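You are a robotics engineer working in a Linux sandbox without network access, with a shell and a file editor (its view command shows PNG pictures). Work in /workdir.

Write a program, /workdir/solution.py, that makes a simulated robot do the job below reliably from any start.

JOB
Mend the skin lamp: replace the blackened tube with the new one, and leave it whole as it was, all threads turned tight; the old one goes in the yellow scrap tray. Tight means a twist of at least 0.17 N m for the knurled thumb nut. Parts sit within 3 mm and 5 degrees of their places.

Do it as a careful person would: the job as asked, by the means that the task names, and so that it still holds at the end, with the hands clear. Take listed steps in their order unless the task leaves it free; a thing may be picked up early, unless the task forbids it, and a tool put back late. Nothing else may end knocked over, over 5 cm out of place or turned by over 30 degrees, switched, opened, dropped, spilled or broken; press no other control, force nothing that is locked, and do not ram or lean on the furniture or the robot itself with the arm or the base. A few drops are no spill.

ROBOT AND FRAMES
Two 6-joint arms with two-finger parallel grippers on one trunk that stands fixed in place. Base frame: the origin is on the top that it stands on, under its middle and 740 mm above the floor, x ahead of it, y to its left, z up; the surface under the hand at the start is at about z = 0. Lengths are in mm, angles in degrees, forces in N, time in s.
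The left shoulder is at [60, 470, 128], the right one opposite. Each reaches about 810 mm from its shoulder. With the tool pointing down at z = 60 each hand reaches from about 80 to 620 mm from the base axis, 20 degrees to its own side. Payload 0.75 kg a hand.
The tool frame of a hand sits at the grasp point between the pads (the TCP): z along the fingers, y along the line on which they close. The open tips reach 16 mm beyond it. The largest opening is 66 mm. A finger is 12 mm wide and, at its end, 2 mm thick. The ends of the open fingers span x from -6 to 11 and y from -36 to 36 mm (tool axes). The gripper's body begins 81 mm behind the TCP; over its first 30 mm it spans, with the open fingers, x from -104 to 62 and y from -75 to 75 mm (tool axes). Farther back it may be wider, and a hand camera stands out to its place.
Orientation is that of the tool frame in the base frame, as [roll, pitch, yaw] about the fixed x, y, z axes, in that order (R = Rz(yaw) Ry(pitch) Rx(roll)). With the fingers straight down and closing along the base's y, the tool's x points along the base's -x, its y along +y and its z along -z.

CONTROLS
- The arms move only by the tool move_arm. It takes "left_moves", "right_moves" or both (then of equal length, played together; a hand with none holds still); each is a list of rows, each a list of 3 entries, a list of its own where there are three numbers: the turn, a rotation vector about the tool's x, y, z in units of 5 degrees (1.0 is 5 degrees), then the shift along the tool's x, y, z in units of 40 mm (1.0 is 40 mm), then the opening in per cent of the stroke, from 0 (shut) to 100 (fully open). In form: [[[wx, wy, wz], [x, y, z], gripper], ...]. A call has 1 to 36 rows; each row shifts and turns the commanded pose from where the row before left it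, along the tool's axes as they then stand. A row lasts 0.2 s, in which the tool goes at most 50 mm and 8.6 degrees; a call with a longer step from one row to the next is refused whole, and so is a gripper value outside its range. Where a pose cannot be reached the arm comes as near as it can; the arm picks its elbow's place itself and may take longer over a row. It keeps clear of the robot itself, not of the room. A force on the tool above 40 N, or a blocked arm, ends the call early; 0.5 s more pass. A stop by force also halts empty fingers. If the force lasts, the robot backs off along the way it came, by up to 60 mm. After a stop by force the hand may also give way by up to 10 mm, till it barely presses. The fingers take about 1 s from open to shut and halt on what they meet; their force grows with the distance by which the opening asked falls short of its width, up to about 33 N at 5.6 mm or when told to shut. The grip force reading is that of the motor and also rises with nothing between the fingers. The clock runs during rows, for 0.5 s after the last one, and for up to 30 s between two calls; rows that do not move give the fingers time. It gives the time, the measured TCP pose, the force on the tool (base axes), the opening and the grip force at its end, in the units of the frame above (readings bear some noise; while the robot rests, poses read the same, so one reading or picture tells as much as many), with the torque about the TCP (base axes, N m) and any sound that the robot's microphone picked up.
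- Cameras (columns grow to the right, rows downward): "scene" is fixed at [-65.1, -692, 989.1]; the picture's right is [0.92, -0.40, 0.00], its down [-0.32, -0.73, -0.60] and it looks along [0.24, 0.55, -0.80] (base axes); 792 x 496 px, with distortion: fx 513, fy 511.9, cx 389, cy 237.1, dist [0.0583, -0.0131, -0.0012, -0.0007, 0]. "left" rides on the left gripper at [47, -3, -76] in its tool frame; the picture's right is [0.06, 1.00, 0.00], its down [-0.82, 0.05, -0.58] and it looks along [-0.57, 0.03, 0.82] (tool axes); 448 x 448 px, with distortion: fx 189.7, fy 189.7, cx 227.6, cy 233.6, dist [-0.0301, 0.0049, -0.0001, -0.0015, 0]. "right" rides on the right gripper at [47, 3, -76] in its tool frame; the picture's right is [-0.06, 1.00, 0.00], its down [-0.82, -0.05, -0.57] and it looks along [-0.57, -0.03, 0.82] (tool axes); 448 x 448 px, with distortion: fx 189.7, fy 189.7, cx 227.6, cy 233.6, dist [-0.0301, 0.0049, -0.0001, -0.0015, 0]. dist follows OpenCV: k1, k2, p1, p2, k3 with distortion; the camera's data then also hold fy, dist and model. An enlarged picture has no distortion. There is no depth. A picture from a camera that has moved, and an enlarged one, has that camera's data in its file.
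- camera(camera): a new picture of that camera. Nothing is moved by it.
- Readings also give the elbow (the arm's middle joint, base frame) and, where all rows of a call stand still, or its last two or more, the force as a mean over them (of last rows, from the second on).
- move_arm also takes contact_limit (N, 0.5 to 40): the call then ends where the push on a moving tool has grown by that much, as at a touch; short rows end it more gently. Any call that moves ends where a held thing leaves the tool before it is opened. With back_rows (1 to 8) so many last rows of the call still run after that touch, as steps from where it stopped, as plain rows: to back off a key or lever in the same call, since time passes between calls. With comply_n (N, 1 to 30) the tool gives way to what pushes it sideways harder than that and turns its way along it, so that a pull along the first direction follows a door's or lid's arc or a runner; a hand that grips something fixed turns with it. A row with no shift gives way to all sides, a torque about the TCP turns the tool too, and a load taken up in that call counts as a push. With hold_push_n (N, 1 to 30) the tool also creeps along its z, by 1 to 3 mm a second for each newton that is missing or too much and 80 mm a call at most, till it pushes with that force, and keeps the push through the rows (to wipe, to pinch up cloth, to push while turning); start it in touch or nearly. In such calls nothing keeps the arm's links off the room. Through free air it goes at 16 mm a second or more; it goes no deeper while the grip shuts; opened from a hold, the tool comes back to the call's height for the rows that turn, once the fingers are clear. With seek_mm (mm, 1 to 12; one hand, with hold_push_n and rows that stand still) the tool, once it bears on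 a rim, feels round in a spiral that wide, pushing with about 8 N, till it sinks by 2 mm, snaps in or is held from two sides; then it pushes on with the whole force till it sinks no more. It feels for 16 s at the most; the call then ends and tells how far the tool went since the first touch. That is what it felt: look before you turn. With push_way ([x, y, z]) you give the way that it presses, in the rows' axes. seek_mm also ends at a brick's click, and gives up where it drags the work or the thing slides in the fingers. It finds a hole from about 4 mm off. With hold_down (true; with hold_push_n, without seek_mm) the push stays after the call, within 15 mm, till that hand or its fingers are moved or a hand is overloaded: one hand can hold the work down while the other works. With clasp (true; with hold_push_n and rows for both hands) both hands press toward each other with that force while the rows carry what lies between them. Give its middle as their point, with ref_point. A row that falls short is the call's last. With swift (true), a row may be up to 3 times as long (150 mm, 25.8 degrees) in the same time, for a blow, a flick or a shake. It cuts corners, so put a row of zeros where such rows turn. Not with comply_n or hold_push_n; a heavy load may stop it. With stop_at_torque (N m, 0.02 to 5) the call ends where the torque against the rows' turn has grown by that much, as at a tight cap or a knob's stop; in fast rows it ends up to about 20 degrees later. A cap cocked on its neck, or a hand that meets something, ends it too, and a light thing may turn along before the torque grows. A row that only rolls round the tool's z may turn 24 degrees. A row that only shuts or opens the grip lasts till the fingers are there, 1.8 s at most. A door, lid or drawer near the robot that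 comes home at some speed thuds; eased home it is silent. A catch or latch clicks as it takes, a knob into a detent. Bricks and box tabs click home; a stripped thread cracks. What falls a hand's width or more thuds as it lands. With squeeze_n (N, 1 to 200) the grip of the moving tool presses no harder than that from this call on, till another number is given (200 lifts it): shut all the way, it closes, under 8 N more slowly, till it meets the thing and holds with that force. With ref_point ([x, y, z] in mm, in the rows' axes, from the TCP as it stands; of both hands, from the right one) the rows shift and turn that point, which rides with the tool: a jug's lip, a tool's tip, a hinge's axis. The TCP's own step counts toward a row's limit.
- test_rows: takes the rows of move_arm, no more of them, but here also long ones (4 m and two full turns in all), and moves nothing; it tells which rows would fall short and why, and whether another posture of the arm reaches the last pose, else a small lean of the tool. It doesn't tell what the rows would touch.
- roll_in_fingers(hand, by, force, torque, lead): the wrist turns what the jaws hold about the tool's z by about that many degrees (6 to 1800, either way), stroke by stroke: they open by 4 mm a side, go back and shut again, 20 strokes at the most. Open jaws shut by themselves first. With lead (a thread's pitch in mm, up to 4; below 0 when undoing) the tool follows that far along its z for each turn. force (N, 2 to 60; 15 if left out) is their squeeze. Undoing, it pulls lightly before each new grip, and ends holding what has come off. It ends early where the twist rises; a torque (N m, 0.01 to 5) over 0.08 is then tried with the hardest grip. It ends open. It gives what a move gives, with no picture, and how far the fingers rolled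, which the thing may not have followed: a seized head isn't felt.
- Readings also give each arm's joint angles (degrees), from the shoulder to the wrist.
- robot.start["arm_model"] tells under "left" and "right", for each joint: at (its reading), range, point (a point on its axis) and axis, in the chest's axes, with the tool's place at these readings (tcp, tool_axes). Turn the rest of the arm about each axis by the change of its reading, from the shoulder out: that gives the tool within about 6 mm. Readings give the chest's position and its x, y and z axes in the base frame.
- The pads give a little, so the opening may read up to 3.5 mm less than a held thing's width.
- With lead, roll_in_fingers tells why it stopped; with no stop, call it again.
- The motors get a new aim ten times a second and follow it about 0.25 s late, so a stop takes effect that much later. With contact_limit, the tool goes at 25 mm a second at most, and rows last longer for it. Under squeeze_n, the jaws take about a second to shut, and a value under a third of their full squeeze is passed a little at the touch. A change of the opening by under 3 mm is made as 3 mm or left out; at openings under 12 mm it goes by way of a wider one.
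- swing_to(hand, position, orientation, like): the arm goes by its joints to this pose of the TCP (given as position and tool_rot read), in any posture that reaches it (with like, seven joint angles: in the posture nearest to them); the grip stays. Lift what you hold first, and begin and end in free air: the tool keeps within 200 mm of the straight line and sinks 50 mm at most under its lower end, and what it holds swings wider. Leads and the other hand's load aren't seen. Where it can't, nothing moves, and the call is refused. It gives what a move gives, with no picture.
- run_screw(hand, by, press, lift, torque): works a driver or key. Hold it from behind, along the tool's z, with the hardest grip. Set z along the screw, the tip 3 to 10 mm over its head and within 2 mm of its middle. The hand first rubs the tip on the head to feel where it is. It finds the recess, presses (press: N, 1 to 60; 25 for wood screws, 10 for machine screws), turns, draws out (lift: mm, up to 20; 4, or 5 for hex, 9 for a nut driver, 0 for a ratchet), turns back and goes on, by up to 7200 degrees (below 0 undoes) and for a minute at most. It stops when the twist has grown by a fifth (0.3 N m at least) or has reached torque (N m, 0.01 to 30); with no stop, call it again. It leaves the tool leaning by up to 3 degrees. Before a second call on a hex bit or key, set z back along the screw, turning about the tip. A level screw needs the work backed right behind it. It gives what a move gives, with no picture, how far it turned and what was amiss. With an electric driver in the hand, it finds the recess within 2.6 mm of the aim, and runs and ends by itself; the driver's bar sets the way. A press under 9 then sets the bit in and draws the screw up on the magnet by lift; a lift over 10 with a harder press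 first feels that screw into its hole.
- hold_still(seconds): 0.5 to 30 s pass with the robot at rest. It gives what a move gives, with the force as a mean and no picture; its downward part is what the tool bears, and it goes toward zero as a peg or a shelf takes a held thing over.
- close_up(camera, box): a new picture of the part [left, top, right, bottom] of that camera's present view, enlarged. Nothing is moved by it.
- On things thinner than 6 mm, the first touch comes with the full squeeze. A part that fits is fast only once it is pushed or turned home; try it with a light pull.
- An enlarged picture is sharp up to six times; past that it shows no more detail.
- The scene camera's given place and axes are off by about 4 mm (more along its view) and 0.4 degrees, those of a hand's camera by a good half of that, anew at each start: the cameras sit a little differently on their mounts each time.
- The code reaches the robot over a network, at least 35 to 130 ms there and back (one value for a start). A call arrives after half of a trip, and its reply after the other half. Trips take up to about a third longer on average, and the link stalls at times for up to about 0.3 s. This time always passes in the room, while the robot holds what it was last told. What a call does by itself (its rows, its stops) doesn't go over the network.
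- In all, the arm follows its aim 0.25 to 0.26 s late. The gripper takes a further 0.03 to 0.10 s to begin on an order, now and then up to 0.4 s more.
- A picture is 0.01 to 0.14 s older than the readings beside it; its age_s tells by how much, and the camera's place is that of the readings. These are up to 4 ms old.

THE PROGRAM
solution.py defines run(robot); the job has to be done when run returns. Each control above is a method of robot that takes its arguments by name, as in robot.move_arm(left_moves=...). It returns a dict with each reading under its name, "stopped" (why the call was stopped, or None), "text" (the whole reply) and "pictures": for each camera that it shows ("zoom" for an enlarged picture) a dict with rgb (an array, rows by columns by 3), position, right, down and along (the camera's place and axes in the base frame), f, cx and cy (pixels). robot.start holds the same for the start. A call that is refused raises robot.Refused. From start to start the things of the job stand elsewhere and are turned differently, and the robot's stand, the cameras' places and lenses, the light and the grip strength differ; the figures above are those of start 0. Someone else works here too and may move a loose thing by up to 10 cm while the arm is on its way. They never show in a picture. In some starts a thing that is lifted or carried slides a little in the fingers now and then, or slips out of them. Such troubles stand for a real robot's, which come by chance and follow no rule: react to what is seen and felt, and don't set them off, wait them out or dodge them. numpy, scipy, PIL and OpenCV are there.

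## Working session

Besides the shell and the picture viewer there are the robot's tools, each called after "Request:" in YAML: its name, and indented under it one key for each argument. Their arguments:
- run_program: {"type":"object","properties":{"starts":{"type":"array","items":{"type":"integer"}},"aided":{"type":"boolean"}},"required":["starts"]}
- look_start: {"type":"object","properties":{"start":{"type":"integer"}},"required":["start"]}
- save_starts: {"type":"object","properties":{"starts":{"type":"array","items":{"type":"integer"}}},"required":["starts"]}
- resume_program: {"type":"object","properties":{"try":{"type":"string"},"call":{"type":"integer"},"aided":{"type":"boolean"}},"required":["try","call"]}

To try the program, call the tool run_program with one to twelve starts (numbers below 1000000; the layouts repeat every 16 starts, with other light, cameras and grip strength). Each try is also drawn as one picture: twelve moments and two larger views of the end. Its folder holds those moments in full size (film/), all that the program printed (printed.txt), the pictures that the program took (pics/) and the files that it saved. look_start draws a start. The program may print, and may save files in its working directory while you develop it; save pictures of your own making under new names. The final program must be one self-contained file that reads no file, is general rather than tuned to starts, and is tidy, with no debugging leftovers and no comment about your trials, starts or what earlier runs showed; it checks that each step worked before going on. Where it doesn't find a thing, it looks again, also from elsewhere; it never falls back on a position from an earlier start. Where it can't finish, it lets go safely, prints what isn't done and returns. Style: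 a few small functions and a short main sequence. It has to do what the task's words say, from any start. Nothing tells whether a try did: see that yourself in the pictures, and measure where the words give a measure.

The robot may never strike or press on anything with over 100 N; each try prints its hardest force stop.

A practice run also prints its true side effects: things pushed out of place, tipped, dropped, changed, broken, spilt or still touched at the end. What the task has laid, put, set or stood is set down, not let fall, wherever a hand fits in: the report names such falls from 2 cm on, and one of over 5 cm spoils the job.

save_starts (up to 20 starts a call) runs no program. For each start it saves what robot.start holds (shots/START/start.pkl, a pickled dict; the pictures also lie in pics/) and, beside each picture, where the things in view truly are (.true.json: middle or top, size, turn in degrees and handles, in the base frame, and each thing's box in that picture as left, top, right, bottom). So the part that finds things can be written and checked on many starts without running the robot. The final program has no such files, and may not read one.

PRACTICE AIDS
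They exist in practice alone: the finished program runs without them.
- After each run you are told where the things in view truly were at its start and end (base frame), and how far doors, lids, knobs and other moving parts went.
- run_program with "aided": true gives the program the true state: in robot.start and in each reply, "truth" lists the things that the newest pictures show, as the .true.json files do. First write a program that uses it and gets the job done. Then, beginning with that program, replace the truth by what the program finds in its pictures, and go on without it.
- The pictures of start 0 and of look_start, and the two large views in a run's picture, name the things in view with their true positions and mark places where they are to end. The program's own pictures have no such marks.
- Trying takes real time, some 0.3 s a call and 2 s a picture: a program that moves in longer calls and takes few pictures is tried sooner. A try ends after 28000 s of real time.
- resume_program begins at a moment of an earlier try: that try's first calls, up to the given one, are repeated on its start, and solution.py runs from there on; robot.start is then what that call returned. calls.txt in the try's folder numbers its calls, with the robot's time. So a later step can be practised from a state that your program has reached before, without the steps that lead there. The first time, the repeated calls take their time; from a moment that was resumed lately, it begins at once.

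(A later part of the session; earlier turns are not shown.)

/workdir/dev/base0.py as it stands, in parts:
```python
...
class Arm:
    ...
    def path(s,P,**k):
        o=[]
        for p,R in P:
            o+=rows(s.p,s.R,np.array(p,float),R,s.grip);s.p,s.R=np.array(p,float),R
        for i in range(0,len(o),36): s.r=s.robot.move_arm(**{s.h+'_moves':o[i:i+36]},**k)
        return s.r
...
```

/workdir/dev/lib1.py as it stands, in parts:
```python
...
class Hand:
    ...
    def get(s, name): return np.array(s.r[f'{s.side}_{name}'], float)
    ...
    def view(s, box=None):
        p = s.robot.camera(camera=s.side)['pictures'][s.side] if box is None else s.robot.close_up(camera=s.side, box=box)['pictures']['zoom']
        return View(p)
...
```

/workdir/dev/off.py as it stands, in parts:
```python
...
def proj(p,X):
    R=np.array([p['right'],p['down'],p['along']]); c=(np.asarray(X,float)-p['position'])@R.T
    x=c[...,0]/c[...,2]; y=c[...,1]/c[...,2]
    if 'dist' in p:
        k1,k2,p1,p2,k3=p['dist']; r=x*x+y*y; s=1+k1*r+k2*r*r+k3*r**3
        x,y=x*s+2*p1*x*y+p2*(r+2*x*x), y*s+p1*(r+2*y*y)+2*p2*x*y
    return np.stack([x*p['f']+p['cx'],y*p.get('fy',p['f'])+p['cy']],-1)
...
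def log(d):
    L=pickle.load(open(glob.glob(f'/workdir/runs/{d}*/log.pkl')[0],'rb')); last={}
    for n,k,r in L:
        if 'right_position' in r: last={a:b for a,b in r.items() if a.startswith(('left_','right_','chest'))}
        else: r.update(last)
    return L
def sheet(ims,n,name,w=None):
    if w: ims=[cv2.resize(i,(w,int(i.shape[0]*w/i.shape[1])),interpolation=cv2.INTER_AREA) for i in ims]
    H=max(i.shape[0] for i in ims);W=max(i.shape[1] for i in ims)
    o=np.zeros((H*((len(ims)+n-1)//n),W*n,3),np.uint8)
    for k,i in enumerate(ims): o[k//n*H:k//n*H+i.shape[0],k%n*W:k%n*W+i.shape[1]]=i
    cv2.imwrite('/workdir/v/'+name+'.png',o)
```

View /workdir/v/a.png

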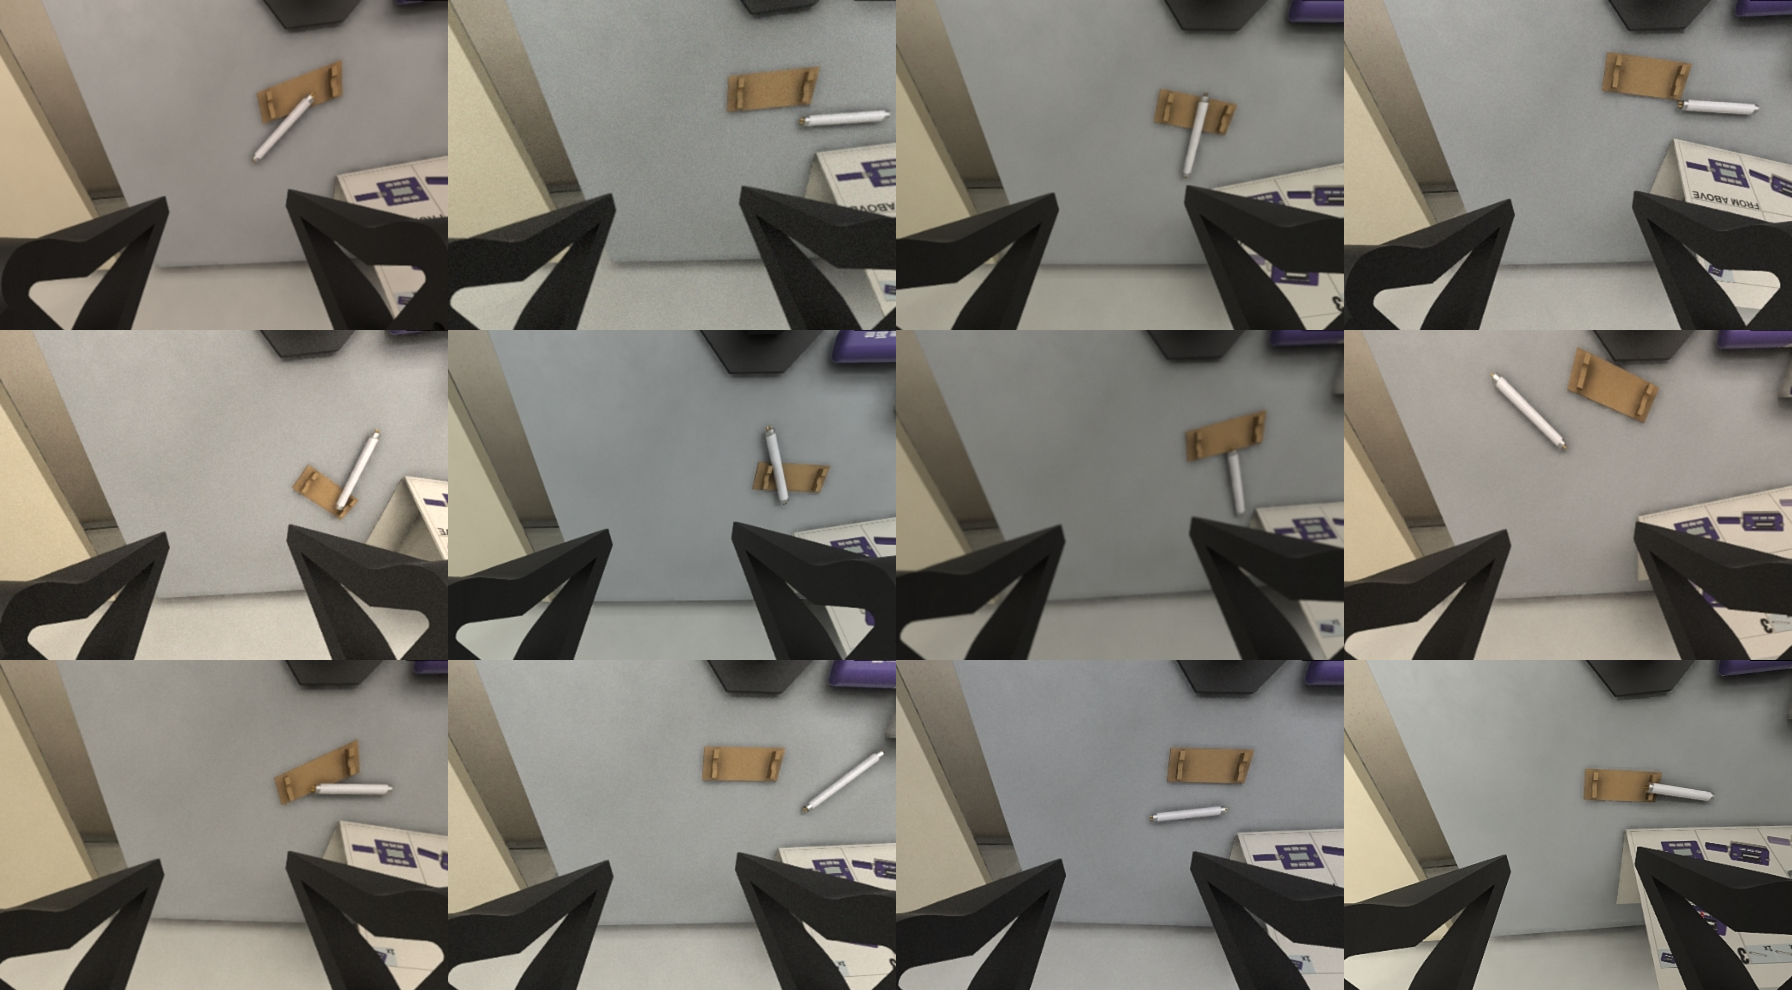

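View /workdir/v/b.png

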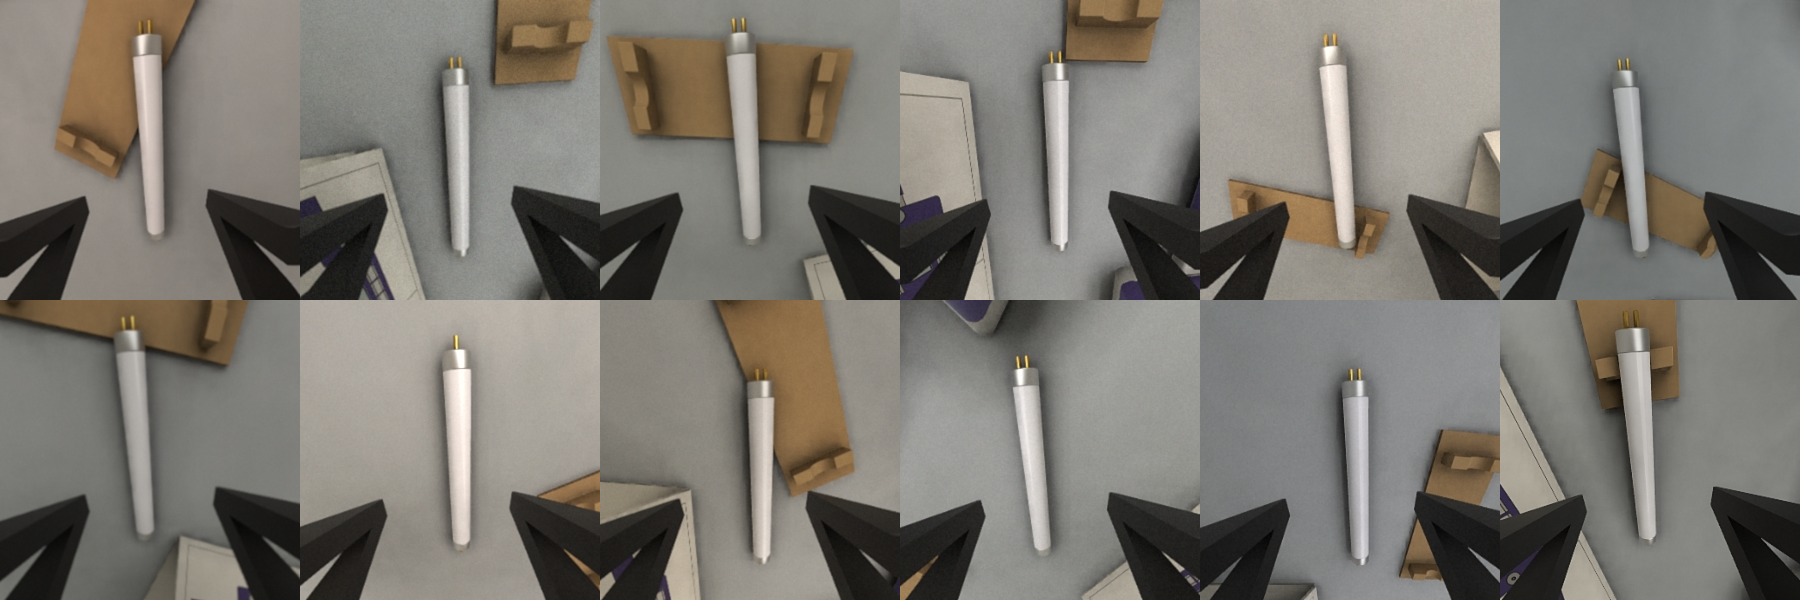

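```bash
mkdir -p /workdir/src; cd /workdir; cat > src/a_vision.py <<'E'
"""Mend the skin lamp: nuts off, cover off, change the blackened tube, cover on, nuts tight.

Things are found by fitting models of their edges to the pictures. The hands lie some way
off their readings, so each one is lined up by its own camera just above its goal.
Poses are 4 x 4 matrices, in mm and degrees. The lamp's frame lies on the table under the
middle of the cover, with x along the tubes; the cover shares it while it is in place.
"""
from collections import namedtuple
from functools import lru_cache
from itertools import product

import cv2
import numpy as np
from numpy.linalg import inv, norm
from scipy.spatial.transform import Rotation

X, Y, Z = np.eye(3)


# ---------------------------------------------------------------- geometry

def rot(*vector):
    return Rotation.from_rotvec(vector, degrees=True).as_matrix()


def rotvec(R):
    return Rotation.from_matrix(R[:3, :3]).as_rotvec(degrees=True)


def frame(R, place=(0, 0, 0)):
    T = np.eye(4)
    T[:3, :3], T[:3, 3] = R[:3, :3], place
    return T


def shift(*way):
    return frame(np.eye(3), way)


def apply(T, points):
    return np.asarray(points, float) @ T[:3, :3].T + T[:3, 3]


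def unit(v):
    return v / (norm(v, axis=-1, keepdims=True) + 1e-12)


def wrap(angle, period=360):
    return (angle + period / 2) % period - period / 2


def bearing(v):
    return np.degrees(np.arctan2(v[1], v[0]))


def gap(A, B):
    """The shift and the turn that take pose B to pose A."""
    return np.r_[A[:3, 3] - B[:3, 3], rotvec(A @ inv(B))]


def nudge(T, change):
    return frame(rot(*change[3:]) @ T[:3, :3], T[:3, 3] + change[:3])


def level(T, height):
    return frame(rot(0, 0, bearing(T[:3, 0])), (T[0, 3], T[1, 3], height))


def down(heading, place=(0, 0, 0), lean=0):
    """A tool pose with the fingers down, the camera facing the heading, the wrist leaning back."""
    return frame(rot(0, 0, heading) @ np.diag([-1., 1, -1]) @ rot(0, -lean, 0), place)


def corners(low, high):
    return np.array(list(product(*zip(low, high))), float)


# ---------------------------------------------------------------- edge models
# A model gives the edges that show from an eye. Across an edge the named map of the picture,
# times gain, falls from inside to outside; on mirroring metal it may go either way.

Edges = namedtuple('Edges', 'points along outward map gain either', defaults=[False])


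def outline(boxes, step=3):
    """Points and normals on the straight sides of boxes (x, y, half x, half y, corner)."""
    rows = []
    for (x, y, hx, hy, corner), side in product(boxes, (1, -1)):
        xs, ys = (np.linspace(corner - h, h - corner, int(2 * (h - corner) / step) + 2) for h in (hx, hy))
        rows += [(x + t, y + side * hy, 0, side) for t in xs] + [(x + side * hx, y + t, side, 0) for t in ys]
    return np.array(rows, float)


def silhouette(shape, bottom, top, eye, behind=()):
    """The edges of an upright prism, but for those hidden behind the given blocks."""
    outward = np.c_[shape[:, 2:], np.zeros(len(shape))]
    facing = ((eye[:2] - shape[:, :2]) * shape[:, 2:]).sum(1) > 0
    points = np.c_[shape[:, :2], np.where(facing, bottom, top)]
    for block in behind:
        cuts = (np.array(block)[:, None] - points) / (eye - points + 1e-9)
        free = np.maximum(cuts.min(0).max(1), 0) >= cuts.max(0).min(1)
        points, outward = points[free], outward[free]
    return points, np.cross(outward, Z), outward


def ring(radius, height, count):
    outward = np.array([rot(0, 0, 360 * i / count) @ X for i in range(count)])
    return radius * outward + height * Z, np.cross(outward, Z), outward


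RIM, INNER_RIM = outline([(0, 0, 100, 76, 10)]), outline([(0, 0, 97, 73, 10)])
HOOD, LENS, TRAY = outline([(0, 0, 50, 24, 7)]), outline([(0, 0, 47, 21, 2)], 2), outline([(0, 0, 95, 45, 10)])
WINDOWS = outline([(x, y, 19.5, 12.75, 2) for x in (-43, 0, 43) for y in (-50, 50)]) * [1, 1, -1, -1]
CRADLES = outline([(x, y, 10.6, 12, 1.5) for x in (-69, 69) for y in (-50, 50)], 1.5)


def cover_edges(eye):
    hood = [((-51, -25, 45.1), (51, 25, 66))]
    return [Edges(*silhouette(RIM, 22, 45, eye, hood), 'purple', 1),
            Edges(*silhouette(WINDOWS, 42, 45, eye, hood), 'purple', 1),
            Edges(*silhouette(HOOD, 45, 65, eye), 'purple', -1)]


def lens_edges(eye):
    return [Edges(*silhouette(LENS, 14, 14, eye), 'teal', 7)]


def body_edges(eye):
    tubes = [((-74, y - 8, 22), (74, y + 8, 35.9)) for y in (-50, 50)]
    closed_sides = CRADLES[CRADLES[:, 0] * CRADLES[:, 2] >= 0]
    return lens_edges(eye) + [Edges(*silhouette(closed_sides, 14, 36.5, eye, tubes), 'light', -1),
                              Edges(*silhouette(RIM, 22, 22, eye), 'light', 3),
                              Edges(*silhouette(INNER_RIM, 22, 22, eye), 'light', -3)]


def tray_edges(eye):
    return [Edges(*silhouette(TRAY, 0, 28, eye), 'warm', 1.3)]


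def nut_edges(eye):
    return [Edges(*ring(radius, 16, 40), 'light', 4, True) for radius in (3.3, 11.6)]


def tube_edges(eye):
    """The sides of the glass and its borders with the caps; the tube lies along x."""
    toward, rim = unit(eye * [0, 1, 1]), np.arccos(8 / max(norm(eye[1:]), 9))
    angles = rim * np.r_[np.repeat([1, -1], 40), np.tile(np.linspace(-.7, .7, 12), 2)]
    sides, ends = np.split(np.outer(np.cos(angles), toward) + np.outer(np.sin(angles), np.cross(X, toward)), [80])
    axis, axial = np.outer(np.tile(np.linspace(-57, 57, 40), 2), X), np.outer(np.repeat([1, -1], 12), X)
    return [Edges(axis + 8 * sides, np.tile(X, (80, 1)), sides, 'light', 4),
            Edges(59 * axial + 8 * ends, np.cross(X, ends), axial, 'light', 4)]


def finger_edges(opening):
    heel, toe, outer = np.array([(-2.1, 0, 16), (7.9, 0, 16), (7.9, 1.43, 16)])
    lines = ((heel, (-14.28, 4, -40), 20, (-1, -1, 0)), (toe, heel - toe, 10, (0, -1, 1)),
             (outer, (6.06, 12.6, -30), 20, (1, 0, 0)))
    rows = [np.array([start + np.array(run) * (i + 1) / (count + 1) + opening / 2 * Y, run, out]) * [1, side, 1]
            for side in (1, -1) for start, run, count, out in lines for i in range(count)]
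    points, along, outward = np.array(rows).transpose(1, 0, 2)
    return [Edges(points, unit(along), outward, 'light', -1.5)]


# ---------------------------------------------------------------- vision

class View:
    """A picture, its colour maps, the camera's pose and the pixels that aren't to be used."""

    def __init__(self, picture):
        self.rgb = cv2.GaussianBlur(picture['rgb'].astype(np.float32), (0, 0), .7)
        axes = np.array([picture['right'], picture['down'], picture['along']]).T
        self.pose = frame(Rotation.from_matrix(axes).as_matrix(), picture['position'])
        self.focus = np.array([picture['f'], picture.get('fy', picture['f'])])
        self.centre = np.array([picture['cx'], picture['cy']]) - .5
        self.distortion = picture.get('dist', [0] * 5)
        r, g, b = cv2.split(self.rgb)
        warm = (g - b) / (g + b + 12)
        self.maps = dict(light=np.log((r + g + b) / 3 + 15), teal=np.log((g + 15) / (r + 15)),
                         warm=warm, purple=np.clip(-10 * warm - .5, 0, 1))
        self.blind = np.ones(r.shape, np.uint8)
        self.blind[4:-4, 4:-4] = 0

    def pixels(self, points):
        x, y, z = np.moveaxis(apply(inv(self.pose), points), -1, 0)
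        x, y = x / np.maximum(z, 1), y / np.maximum(z, 1)
        k1, k2, p1, p2, _ = self.distortion
        r = np.minimum(x * x + y * y, 4)
        bend = 1 + k1 * r + k2 * r * r + 2 * np.clip(p1 * y + p2 * x, -.01, .01)
        return np.stack([x * bend + p2 * r, y * bend + p1 * r], -1) * self.focus + self.centre

    def hide(self, points):
        cv2.fillConvexPoly(self.blind, cv2.convexHull(np.clip(self.pixels(points), -9999, 9999).astype(np.int32)), 1)


def sample(image, pixels):
    grid = np.clip(pixels, -9999, 9999).astype(np.float32).reshape(len(pixels), -1, 2)
    values = cv2.remap(image, grid[..., 0], grid[..., 1], cv2.INTER_LINEAR, borderMode=cv2.BORDER_REPLICATE)
    return values.reshape(pixels.shape[:-1] + image.shape[2:])


def plane(middle, cells, cell, height):
    x, y = np.mgrid[-cells:cells + 1, -cells:cells + 1] * cell
    return np.dstack([middle[0] + x, middle[1] + y, np.full(x.shape, height)])


def match_edges(view, pose, edges, reach):
    """For each model point: the nearby edge's pixel and normal, if it is found, if it is in view."""
    at, ahead, out = (view.pixels(apply(pose, edges.points + .1 * d)) for d in (0, edges.along, edges.outward))
    normal = unit((ahead - at)[:, ::-1] * [1, -1])
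    normal *= np.sign(((out - at) * normal).sum(1))[:, None]
    shown = sample(view.blind, at) == 0
    offsets = np.arange(-reach - 2, reach + 2.1, .5)
    line = edges.gain * sample(view.maps[edges.map], at[:, None] + normal[:, None] * offsets[:, None])
    fall, offsets = (line[:, :-8] + line[:, 2:-6] - line[:, 6:-2] - line[:, 8:]) / 2, offsets[4:-4]
    fall, each = abs(fall) if edges.either else fall, np.arange(len(at))
    best = (fall * (1 - .5 * (offsets / reach) ** 2)).argmax(1)
    at, found = at + normal * offsets[best, None], shown & (fall[each, best] > .4)
    # The steepest change of colour gives the edge to a fraction of a pixel.
    offsets = np.arange(-3.5, 3.6, .5)
    colour = sample(view.rgb, at[:, None] + normal[:, None] * offsets[:, None])
    slope = ((colour[:, 3:] - colour[:, :-3]) * unit(colour[:, -3] - colour[:, 2])[:, None]).sum(2)
    peak = slope[:, 1:-1].argmax(1) + 1
    a, b, c = (slope[each, peak + i] for i in (-1, 0, 1))
    at = at + normal * (offsets[peak] + .75 + .5 * np.clip((a - c) / (2 * (a - 2 * b + c) - 1e-6), -1, 1))[:, None]
    return at, normal, found & (b >= a) & (b >= c) & (sample(view.blind, at) == 0), shown


Fit = namedtuple('Fit', 'pose count share')


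def fit(view, model, guess, slack):
    """Pull a model onto the picture; slack tells how far off each of the guess's six values may be."""
    pose, stiffness = guess, 1 / np.square(slack, dtype=float)
    for reach in (12, 6, 3, 2, 2):
        groups = [edges for edges in model(apply(inv(pose), view.pose[:3, 3])) if len(edges.points)]
        at, normal, found, shown = map(np.concatenate, zip(*[match_edges(view, pose, e, reach) for e in groups]))
        points, at, normal = np.concatenate([e.points for e in groups])[found], at[found], normal[found]
        for scale in np.maximum(reach / np.arange(1, 6), .5):
            placed = apply(pose, points)
            pixels = view.pixels(placed)
            miss = ((at - pixels) * normal).sum(1)
            slope = np.stack([((view.pixels(placed + .01 * d) - pixels) * normal).sum(1) / .01 for d in (X, Y, Z)], 1)
            slope = np.c_[slope, np.radians(np.cross(placed - pose[:3, 3], slope))]
            weighted = slope.T * .5 / (scale + miss ** 2 / scale) ** 2
            pose = nudge(pose, np.linalg.solve(weighted @ slope + np.diag(stiffness),
                                               weighted @ miss - stiffness * gap(pose, guess)))
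    count = (abs(miss) < .8).sum()
    return Fit(pose, count, count / max(shown.sum(), 1))


def search(view, model, guess, radius, turns, cell, count=4):
    """The poses, shifted and turned on the table from the guess, that lie best on edges."""
    cell = max(cell, .7 * norm(guess[:3, 3] - view.pose[:3, 3]) / view.focus[0])
    size = max(norm(edges.points, axis=1).max() for edges in model(1000 * Z))
    span, margin = int(radius / cell), int(size / cell) + 2

    @lru_cache(None)
    def field(name, gain, either, height):
        pixels = view.pixels(plane(guess[:3, 3], span + margin, cell, height))
        flat = cv2.GaussianBlur(-3 * gain * sample(view.maps[name], pixels), (0, 0), .6)
        fall = np.gradient(flat, axis=0) + 1j * np.gradient(flat, axis=1)
        usable = cv2.dilate(sample(view.blind, pixels), None) == 0
        return ((usable * fall / np.hypot(abs(fall), .6)) ** (1 + either)).astype(np.complex64)

    poses, scores = [nudge(guess, np.r_[0, 0, 0, 0, 0, turn]) for turn in turns], []
    for pose in poses:
        groups, score = model(apply(inv(pose), view.pose[:3, 3])), 0
        skip = 1 + sum(len(edges.points) for edges in groups) // 200 * 2
        for edges in groups:
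            for point, out in zip(edges.points[::skip] @ pose[:3, :3].T, edges.outward[::skip] @ pose[:3, :3].T):
                i, j = margin + np.round(point[:2] / cell).astype(int)
                near = field(*edges[3:], pose[2, 3] + 4 * round(point[2] / 4))[i:i + 2 * span + 1, j:j + 2 * span + 1]
                score = score + (near * complex(out[0], -out[1]) ** (1 + edges.either)).real
        scores.append(score)
    scores, found, apart = np.array(scores), [], 1 + margin // 6
    for _ in range(count):
        turn, i, j = np.unravel_index(scores.argmax(), scores.shape)
        found.append(shift((i - span) * cell, (j - span) * cell, 0) @ poses[turn])
        scores[:, max(i - apart, 0):i + apart + 1, max(j - apart, 0):j + apart + 1] = -np.inf
    return found
E
cat > dev/o2.py <<'E'
import sys,time; sys.path.insert(0,'/workdir/dev'); sys.path.insert(0,'/workdir/src')
from off import *
from a_vision import *
STARTS=[16, 17, 18, 21, 22, 23, 24, 25, 27, 28, 30, 31]
def rd(r,s='right'): return frame(Rot.from_euler('xyz',r[s+'_tool_rot'],degrees=True).as_matrix(),r[s+'_position'])
def pic(r): return list(r['pictures'].values())[0]
def calib(r,s='right'):
    v=View(pic(r)); v.pose=inv(rd(r,s))@v.pose
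    f=fit(v,lambda e:finger_edges(r[s+'_width']),np.eye(4),(2,2,2,.15,.15,.15)); return inv(f.pose)@v.pose,f
def hview(r,eye,s='right',err=np.zeros(6)):
    v=View(pic(r)); v.pose=eye; w=r[s+'_width']
    for sd in (1,-1):
        v.hide((np.r_[corners((-3,-1.5,17),(9.5,3,17)),corners((-34,7,-70),(27,38,-70))]+w/2*Y)*[1,sd,1])
    v.pose=nudge(rd(r,s),err)@eye; return v
def tr(L,name,i=None):
    o=[o for n,k,r in L[:None if i is None else i+1] for o in r.get('truth',[]) if name in o['name'] and 'centre' in o][-1]
    return frame(rot(0,0,o['yaw']),o['centre'])
def draw(v,T,model,s=2):
    im=cv2.resize((255*(v.rgb[:,:,::-1]/255.)**.75).astype(np.uint8),None,fx=s,fy=s,interpolation=cv2.INTER_CUBIC)
    cv2.drawContours(im,cv2.findContours(cv2.resize(v.blind,None,fx=s,fy=s),cv2.RETR_LIST,1)[0],-1,(255,200,0))
    for e in model(apply(inv(T),v.pose[:3,3])):
        if not len(e.points): continue
        at,n,ok,sh=match_edges(v,T,e,2); p=v.pixels(apply(T,e.points)); ok=ok&(norm(at-p,axis=1)<.8)
        for u,o in zip(p[sh],ok[sh]): cv2.circle(im,tuple(np.clip((u+.5)*s,-999,9999).astype(int)),1,(0,255,0) if o else (0,0,255),-1)
    return im
def g180(A,B):
    d=gap(A,B)
    return d if abs(d[5])<90 else gap(A@frame(rot(0,0,180)),B)
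E
cat > dev/t2.py <<'E'
from o2 import *
for s in STARTS:
    L=log(f'016_start{s}'); eye,f=calib(L[6][2]); out=f'{s} cal {f.share:.2f} '
    v=View(pic(L[9][2]))
    for name,model,z,cell in (('cover',cover_edges,0,4),('tray',tray_edges,0,4),('new',tube_edges,10,3)):
        t=time.time(); T=level(tr(L,name),z)
        F=sorted((fit(v,model,G,(10,10,2,.5,.5,5)) for G in search(v,model,shift(250,-250,z),560,np.arange(0,180,5),cell)),key=lambda f:-f.count)
        wrong=[f for f in F if norm(g180(f.pose,T)[:2])>40]
        out+=f'| {name} {g180(F[0].pose,T)[[0,1,5]].round()} {F[0].count} {F[0].share:.2f} w {[(int(f.count),round(float(f.share),2)) for f in wrong[:1]]} {time.time()-t:.1f}s '
    print(out)
E
cd dev; python3 t2.py
```

```text
16 cal 1.00 | cover [ 1. -7. -0.] 241 0.46 w [(104, 0.18)] 0.9s | tray [-6. -2. -0.] 82 0.49 w [(42, 0.25)] 1.1s | new [-2. -5. -0.] 93 0.89 w [(54, 0.52)] 1.2s 
17 cal 1.00 | cover [  8. -10.   0.] 294 0.55 w [(138, 0.26)] 0.8s | tray [ 7. -7.  0.] 82 0.49 w [(41, 0.25)] 1.2s | new [503. 190.  69.] 72 0.69 w [(72, 0.69)] 1.4s 
18 cal 0.99 | cover [ 9. -5. -0.] 314 0.59 w [(145, 0.27)] 0.7s | tray [13. -2. -0.] 85 0.51 w [(44, 0.27)] 0.9s | new [ 13. -16.   3.] 82 0.79 w [(75, 0.72)] 1.1s 
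21 cal 0.86 | cover [-4. -4. -0.] 331 0.58 w [(177, 0.31)] 0.9s | tray [-2. -2. -1.] 66 0.40 w [(41, 0.25)] 0.9s | new [-214.  178.    4.] 86 0.83 w [(86, 0.83)] 1.2s 
22 cal 0.98 | cover [ 4. -2. -0.] 362 0.64 w [(201, 0.36)] 0.7s | tray [ 2. -9. -0.] 78 0.47 w [(42, 0.25)] 0.7s | new [-1. -3.  0.] 92 0.88 w [(38, 0.37)] 0.9s 
23 cal 0.97 | cover [ 4. -6.  0.] 315 0.59 w [(152, 0.29)] 0.6s | tray [ 3. -4.  0.] 82 0.49 w [(43, 0.26)] 0.9s | new [  7. -14.   0.] 53 0.51 w [(48, 0.46)] 1.4s 
24 cal 1.00 | cover [ 4. -8.  0.] 326 0.58 w [(163, 0.29)] 0.7s | tray [ 0. -4.  0.] 80 0.48 w [(41, 0.25)] 0.7s | new [ 3. -7.  2.] 60 0.58 w [(56, 0.54)] 0.9s 
25 cal 0.95 | cover [ 1. -3. -0.] 283 0.54 w [(167, 0.32)] 0.6s | tray [ 0. -1. -0.] 83 0.50 w [(42, 0.25)] 0.7s | new [593. 379. -73.] 73 0.70 w [(73, 0.7)] 1.2s 
27 cal 1.00 | cover [7. 3. 0.] 334 0.59 w [(192, 0.34)] 0.7s | tray [4. 6. 0.] 32 0.19 w [(5, 0.03)] 1.0s | new [ 9. -2.  1.] 75 0.72 w [(47, 0.45)] 1.2s 
28 cal 0.97 | cover [  6. -12.   0.] 360 0.64 w [(213, 0.38)] 0.6s | tray [ 4. -8. -0.] 55 0.33 w [(50, 0.3)] 0.7s | new [  6. -11.  -0.] 91 0.88 w [(75, 0.72)] 0.9s 
30 cal 0.95 | cover [-5. -3. -0.] 291 0.55 w [(117, 0.22)] 0.6s | tray [-7.  0.  0.] 83 0.50 w [(43, 0.26)] 0.7s | new [439. 392.  67.] 74 0.71 w [(74, 0.71)] 1.0s 
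31 cal 0.98 | cover [-3.  1. -0.] 320 0.57 w [(177, 0.31)] 0.6s | tray [-6.  6. -0.] 77 0.46 w [(36, 0.22)] 0.7s | new [441.  99.  70.] 77 0.74 w [(77, 0.74)] 0.9s 
```

```bash
cd /workdir/dev; cat > t3.py <<'E'
from o2 import *
ims=[]
for s in (16,22,27,28):
    L=log(f'016_start{s}'); v=View(pic(L[9][2])); T=level(tr(L,'tray'),0)
    f=fit(v,tray_edges,T,(10,10,2,.5,.5,5)); c=(v.pixels(T[:3,3])*3).astype(int); im=draw(v,f.pose,tray_edges,3); ims.append(im[max(c[1]-220,0):c[1]+180,max(c[0]-230,0):c[0]+230])
for s in (17,25,30,27):
    L=log(f'016_start{s}'); ims.append(cv2.resize(pic(L[9][2])['rgb'][:,:,::-1],(460,290),interpolation=cv2.INTER_AREA))
sheet(ims,4,'a')
E
python3 t3.py
```

```text
(no output)
```

View /workdir/v/a.png

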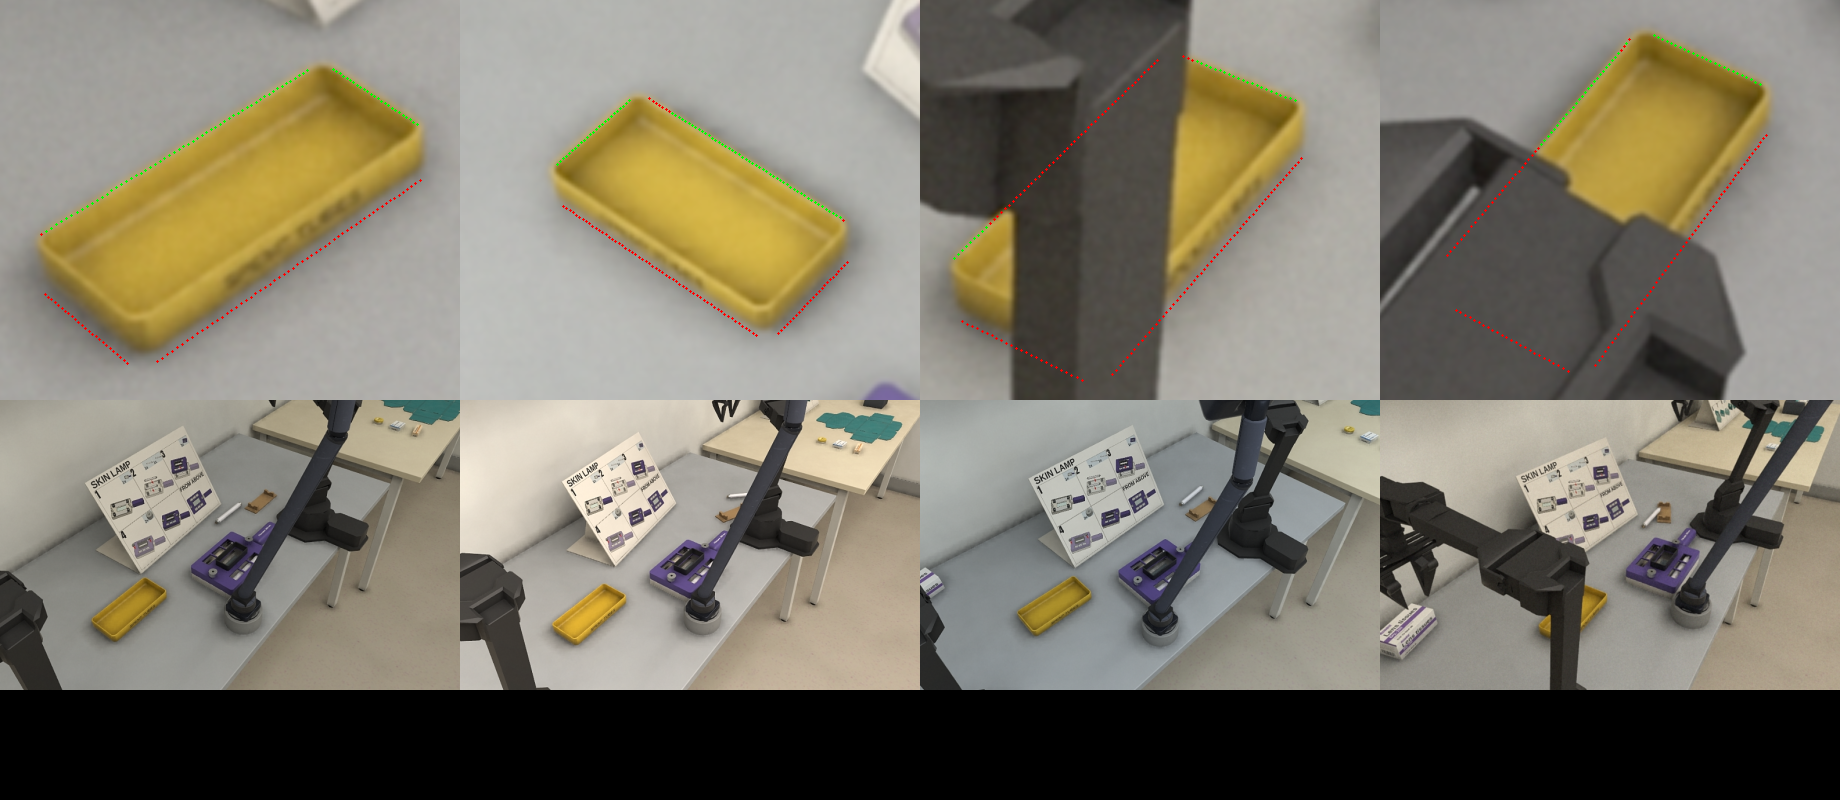

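```bash
cd /workdir/dev; sed -i 's/silhouette(TRAY, 0, 28, eye)/silhouette(TRAY, 10, 28, eye)/' ../src/a_vision.py; cat > t2.py <<'E'
from o2 import *
def pins(v,T):
    P=np.array([[(e*u,y,0) for u in (69,71,73) for y in np.arange(-3,3.1,1)] for e in (1,-1)])
    return sample(v.maps['warm'],v.pixels(apply(T,P))).max().round(2)
for s in STARTS:
    L=log(f'016_start{s}'); eye,f=calib(L[6][2]); out=f'{s} '
    v=View(pic(L[9][2])); f=fit(v,tray_edges,level(tr(L,'tray'),0),(10,10,2,.5,.5,5)); out+=f'tray {f.share:.2f}'
    T=level(tr(L,'cover'),0); v=hview(L[11][2],eye)
    F=sorted((fit(v,cover_edges,G,(20,20,8,4,4,5)) for G in search(v,cover_edges,T,150,np.arange(-90,90,5),4)),key=lambda f:-f.count)
    out+=f' cover {[round(float(f.share),2) for f in F]}'
    T=tr(L,'new')
    for i,R in ((8,400),(19,130),(21,30)):
        v=hview(L[i][2],eye)
        F=sorted((fit(v,tube_edges,G,(20,20,8,6,6,5)) for G in search(v,tube_edges,level(T,10),R,np.arange(-90,90,5),2)),key=lambda f:-f.count)
        wrong=[f for f in F if norm(g180(f.pose,T)[:2])>60]
        out+=f' | {g180(F[0].pose,T)[:3].round()} p{np.degrees(F[0].pose[2,0]):.0f} {F[0].count} {pins(v,F[0].pose):.2f} w {[(int(f.count),float(f"{pins(v,f.pose):.2f}")) for f in wrong[:1]]}'
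    print(out)
E
python3 t2.py; cat > t3.py <<'E'
from o2 import *
L7=log('007'); eye,f=calib(L7[3][2]); err=np.array([0,7.5,.7,1.2,-3.5,3.3]); ims=[]
for run,i,place in (('012',21,(272,-203,0)),('012',23,(272,-203,0)),('012',18,(272,-203,0)),('012',29,None),('012',41,None),('012',39,None),('013',3,None),('016_start24',17,(134,-217,45)),('016_start17',17,(134,-217,45)),('016_start22',17,(134,-217,45))):
    L=log(run); r=L[i][2]; e=eye if run<'016' else calib(L[6][2])[0]; v=hview(r,e,err=err if run<'016' else np.zeros(6)); tool=v.pose@inv(e)
    G=shift(*(place or apply(tool,(0,0,16))))
    F=sorted((fit(v,nut_edges,G,(5,5,5,1,1,.1)) for G in search(v,nut_edges,G,25 if place else 6,[0],.5)),key=lambda f:-f.count)
    print(run,i,[int(f.count) for f in F],F[0].pose[:3,3],apply(inv(tool),F[0].pose[:3,3]),rotvec(F[0].pose)); ims.append(draw(v,F[0].pose,nut_edges,1)[30:430,:384])
sheet(ims,5,'a')
for run,i in (('012',2),('012',6),('012',10),('012',15),('012',9),('012',18)):
    r=log(run)[i][2]; v=hview(r,eye,err=err); G=frame(rot(0,0,91),(131,-135,0)); f=fit(v,lens_edges,G,(5,5,1,.05,.05,3)); print(run,i,gap(f.pose,G),f.count,round(f.share,2))
for run,i in (('009',1),('010',5),('010',32),('011',4),('011',18)):
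    r=log(run)[i][2]; v=hview(r,eye,err=err); G=frame(rot(0,0,91),(131,-135,0))
    F=sorted((fit(v,body_edges,G,(20,20,8,4,4,5)) for G in search(v,body_edges,G,130,np.arange(-90,90,4),2)),key=lambda f:-f.count); f=F[0]; print(run,i,gap(f.pose,G),f.count,[round(float(f.share),2) for f in F])
for s in STARTS:
    L=log(f'016_start{s}'); e,f=calib(L[6][2]); v=hview(L[13][2],e); T=level(tr(L,'cover'),0)
    f=max((fit(v,cover_edges,G,(20,20,8,4,4,5)) for G in search(v,cover_edges,T,50,np.arange(-10,10,5),4)),key=lambda f:f.count)
    g=fit(v,lens_edges,f.pose,(5,5,1,.05,.05,3)); print(s,gap(g.pose,f.pose)[[0,1,2,5]],round(g.share,2),end='; ')
E
python3 t3.py
```

```text
16 tray 0.58 cover [0.7, 0.38, 0.41, 0.23] | [ 4. 17. -9.] p2 91 0.08 w [] | [-2.  9. -4.] p-2 104 0.29 w [] | [-1.  5.  1.] p1 102 0.38 w []
17 tray 0.49 cover [0.66, 0.37, 0.36, 0.24] | [-9. 63. -1.] p0 90 0.03 w [(90, 0.03)] | [-14.   8.   1.] p-6 98 0.19 w [] | [-6. -0.  1.] p-4 97 0.27 w []
18 tray 0.50 cover [0.75, 0.38, 0.4, 0.26] | [9. 4. 2.] p-3 96 0.07 w [] | [-0.  1. -4.] p-4 104 0.13 w [] | [-1.  2. -0.] p-0 101 0.28 w []
21 tray 0.40 cover [0.72, 0.4, 0.41, 0.25] | [ 5.  8. -2.] p10 97 0.04 w [] | [-3.  0. -2.] p5 98 0.24 w [] | [-2. -1.  0.] p3 101 0.30 w []
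22 tray 0.55 cover [0.69, 0.36, 0.35, 0.25] | [ -7.  19. -10.] p2 92 0.11 w [(46, 0.06)] | [-3.  0. -2.] p8 104 0.19 w [] | [-2. -1.  2.] p2 104 0.28 w []
23 tray 0.49 cover [0.73, 0.72, 0.42, 0.36] | [20.  6. -1.] p-8 98 0.10 w [] | [ 3.  9. -1.] p-7 103 0.13 w [] | [-0.  6.  1.] p-5 101 0.24 w []
24 tray 0.56 cover [0.69, 0.35, 0.4, 0.23] | [  4. -12. -10.] p3 103 0.22 w [] | [ 6. -2. -1.] p5 104 0.28 w [] | [ 2. -0.  0.] p3 102 0.31 w []
25 tray 0.50 cover [0.73, 0.39, 0.43, 0.26] | [-0. -5.  2.] p-5 99 0.12 w [] | [-4. -4. -4.] p5 100 0.20 w [] | [-3. -2. -0.] p1 102 0.26 w []
27 tray 0.19 cover [0.73, 0.4, 0.34, 0.25] | [ 8. 32. -2.] p-7 98 0.29 w [] | [-7.  6. -0.] p-4 99 0.33 w [] | [-3.  1.  1.] p-1 100 0.37 w []
28 tray 0.31 cover [0.72, 0.38, 0.42, 0.25] | [13.  3. -7.] p-0 58 0.03 w [(34, 0.04)] | [ 2. -1. -1.] p-6 100 0.24 w [] | [0. 3. 2.] p-3 104 0.31 w []
30 tray 0.52 cover [0.7, 0.37, 0.38, 0.25] | [10. 18.  1.] p7 100 0.09 w [] | [ 2. 10. -2.] p7 99 0.19 w [] | [-1.  5. -1.] p5 99 0.28 w []
31 tray 0.46 cover [0.74, 0.38, 0.43, 0.22] | [ 7. -5. -9.] p4 97 0.18 w [] | [ 5.  6. -3.] p-0 101 0.30 w [] | [1. 3. 0.] p-2 101 0.37 w []
012 21 [55, 8, 8, 6] [ 271.77 -202.11    3.43] [ 2.31  1.11 37.48] [-0.12  0.05 -0.  ]
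012 23 [50, 9, 4, 4] [ 271.97 -202.15    2.71] [ 4.8   0.49 37.22] [-0.18  0.25 -0.  ]
012 18 [43, 19, 13, 13] [ 269.98 -203.93    1.94] [  60.99 -134.43  108.59] [ 0.04 -0.19 -0.  ]
012 29 [46, 10, 8, 6] [ 268.78 -205.38   64.96] [ 2.83 -0.14 14.53] [ 0.27  0.79 -0.  ]
012 41 [40, 10, 8, 8] [ 157.42 -205.07   47.25] [ 3.19 -0.   14.13] [0.47 0.24 0.  ]
012 39 [39, 19, 19, 16] [ 157.08 -206.34   63.56] [ 3.58  0.06 13.53] [0.32 0.05 0.  ]
013 3 [45, 9, 6, 4] [ 134.51 -211.97   89.71] [ 2.76 -0.24 14.97] [ 0.08 -0.6   0.  ]
016_start24 17 [59, 17, 10, 9] [ 133.03 -211.63   49.97] [ 3.2  -1.87 50.53] [ 0.44 -0.46  0.  ]
016_start17 17 [52, 15, 13, 5] [ 133.43 -227.11   48.66] [-1.18 -2.8  51.96] [-0.11  0.31 -0.  ]
016_start22 17 [72, 13, 11, 6] [ 134.17 -221.02   49.27] [ 2.88 -1.86 53.24] [-0.17  0.44 -0.  ]
012 2 [-0.13 -1.06  0.16 -0.   -0.    0.21] 41 0.3
012 6 [ 0.89 -1.11  0.11  0.    0.   -0.08] 21 0.15
012 10 [ 0.59 -1.02  0.09  0.    0.   -0.12] 23 0.17
012 15 [ 0.54 -0.14  0.   -0.    0.    0.81] 10 0.07
012 9 [ 0.5  -0.97 -0.2  -0.    0.   -0.  ] 41 0.3
012 18 [-1.48 -3.79 -0.27  0.   -0.    1.73] 47 0.35
009 1 [ 0.92 -7.35 -0.68  0.3   0.25 -1.01] 367 [0.74, 0.4, 0.52, 0.52]
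010 5 [-5.95  2.63  0.69  0.25 -0.06  0.46] 376 [0.74, 0.29, 0.27, 0.2]
010 32 [-1.24 -0.42 -0.59  0.31 -0.24  0.12] 249 [0.62, 0.49, 0.48, 0.36]
011 4 [ 0.1  -0.39 -0.5  -0.02 -0.24 -0.64] 185 [0.61, 0.44, 0.09, 0.1]
011 18 [-0.21  0.32 -0.5   0.06 -0.08 -0.36] 262 [0.74, 0.42, 0.31, 0.16]
16 [-0.49  3.79 -0.15  0.34] 0.43; 17 [-0.12 -0.37 -0.28  0.38] 0.41; 18 [-0.37  3.72 -0.81  0.04] 0.57; 21 [-0.21  1.01 -0.82 -0.02] 0.46; 22 [-0.5   4.73 -0.14  0.62] 0.42; 23 [-0.86 -1.09 -0.98  0.42] 0.51; 24 [-1.22  1.17  0.    0.57] 0.24; 25 [-0.39 -1.88 -0.89  0.21] 0.53; 27 [-0.07  3.66 -0.48  0.47] 0.4; 28 [-0.19  1.86 -0.38 -0.65] 0.4; 30 [-0.92  3.91 -0.05  0.03] 0.39; 31 [-0.71  4.7  -0.41  0.16] 0.46; 
```

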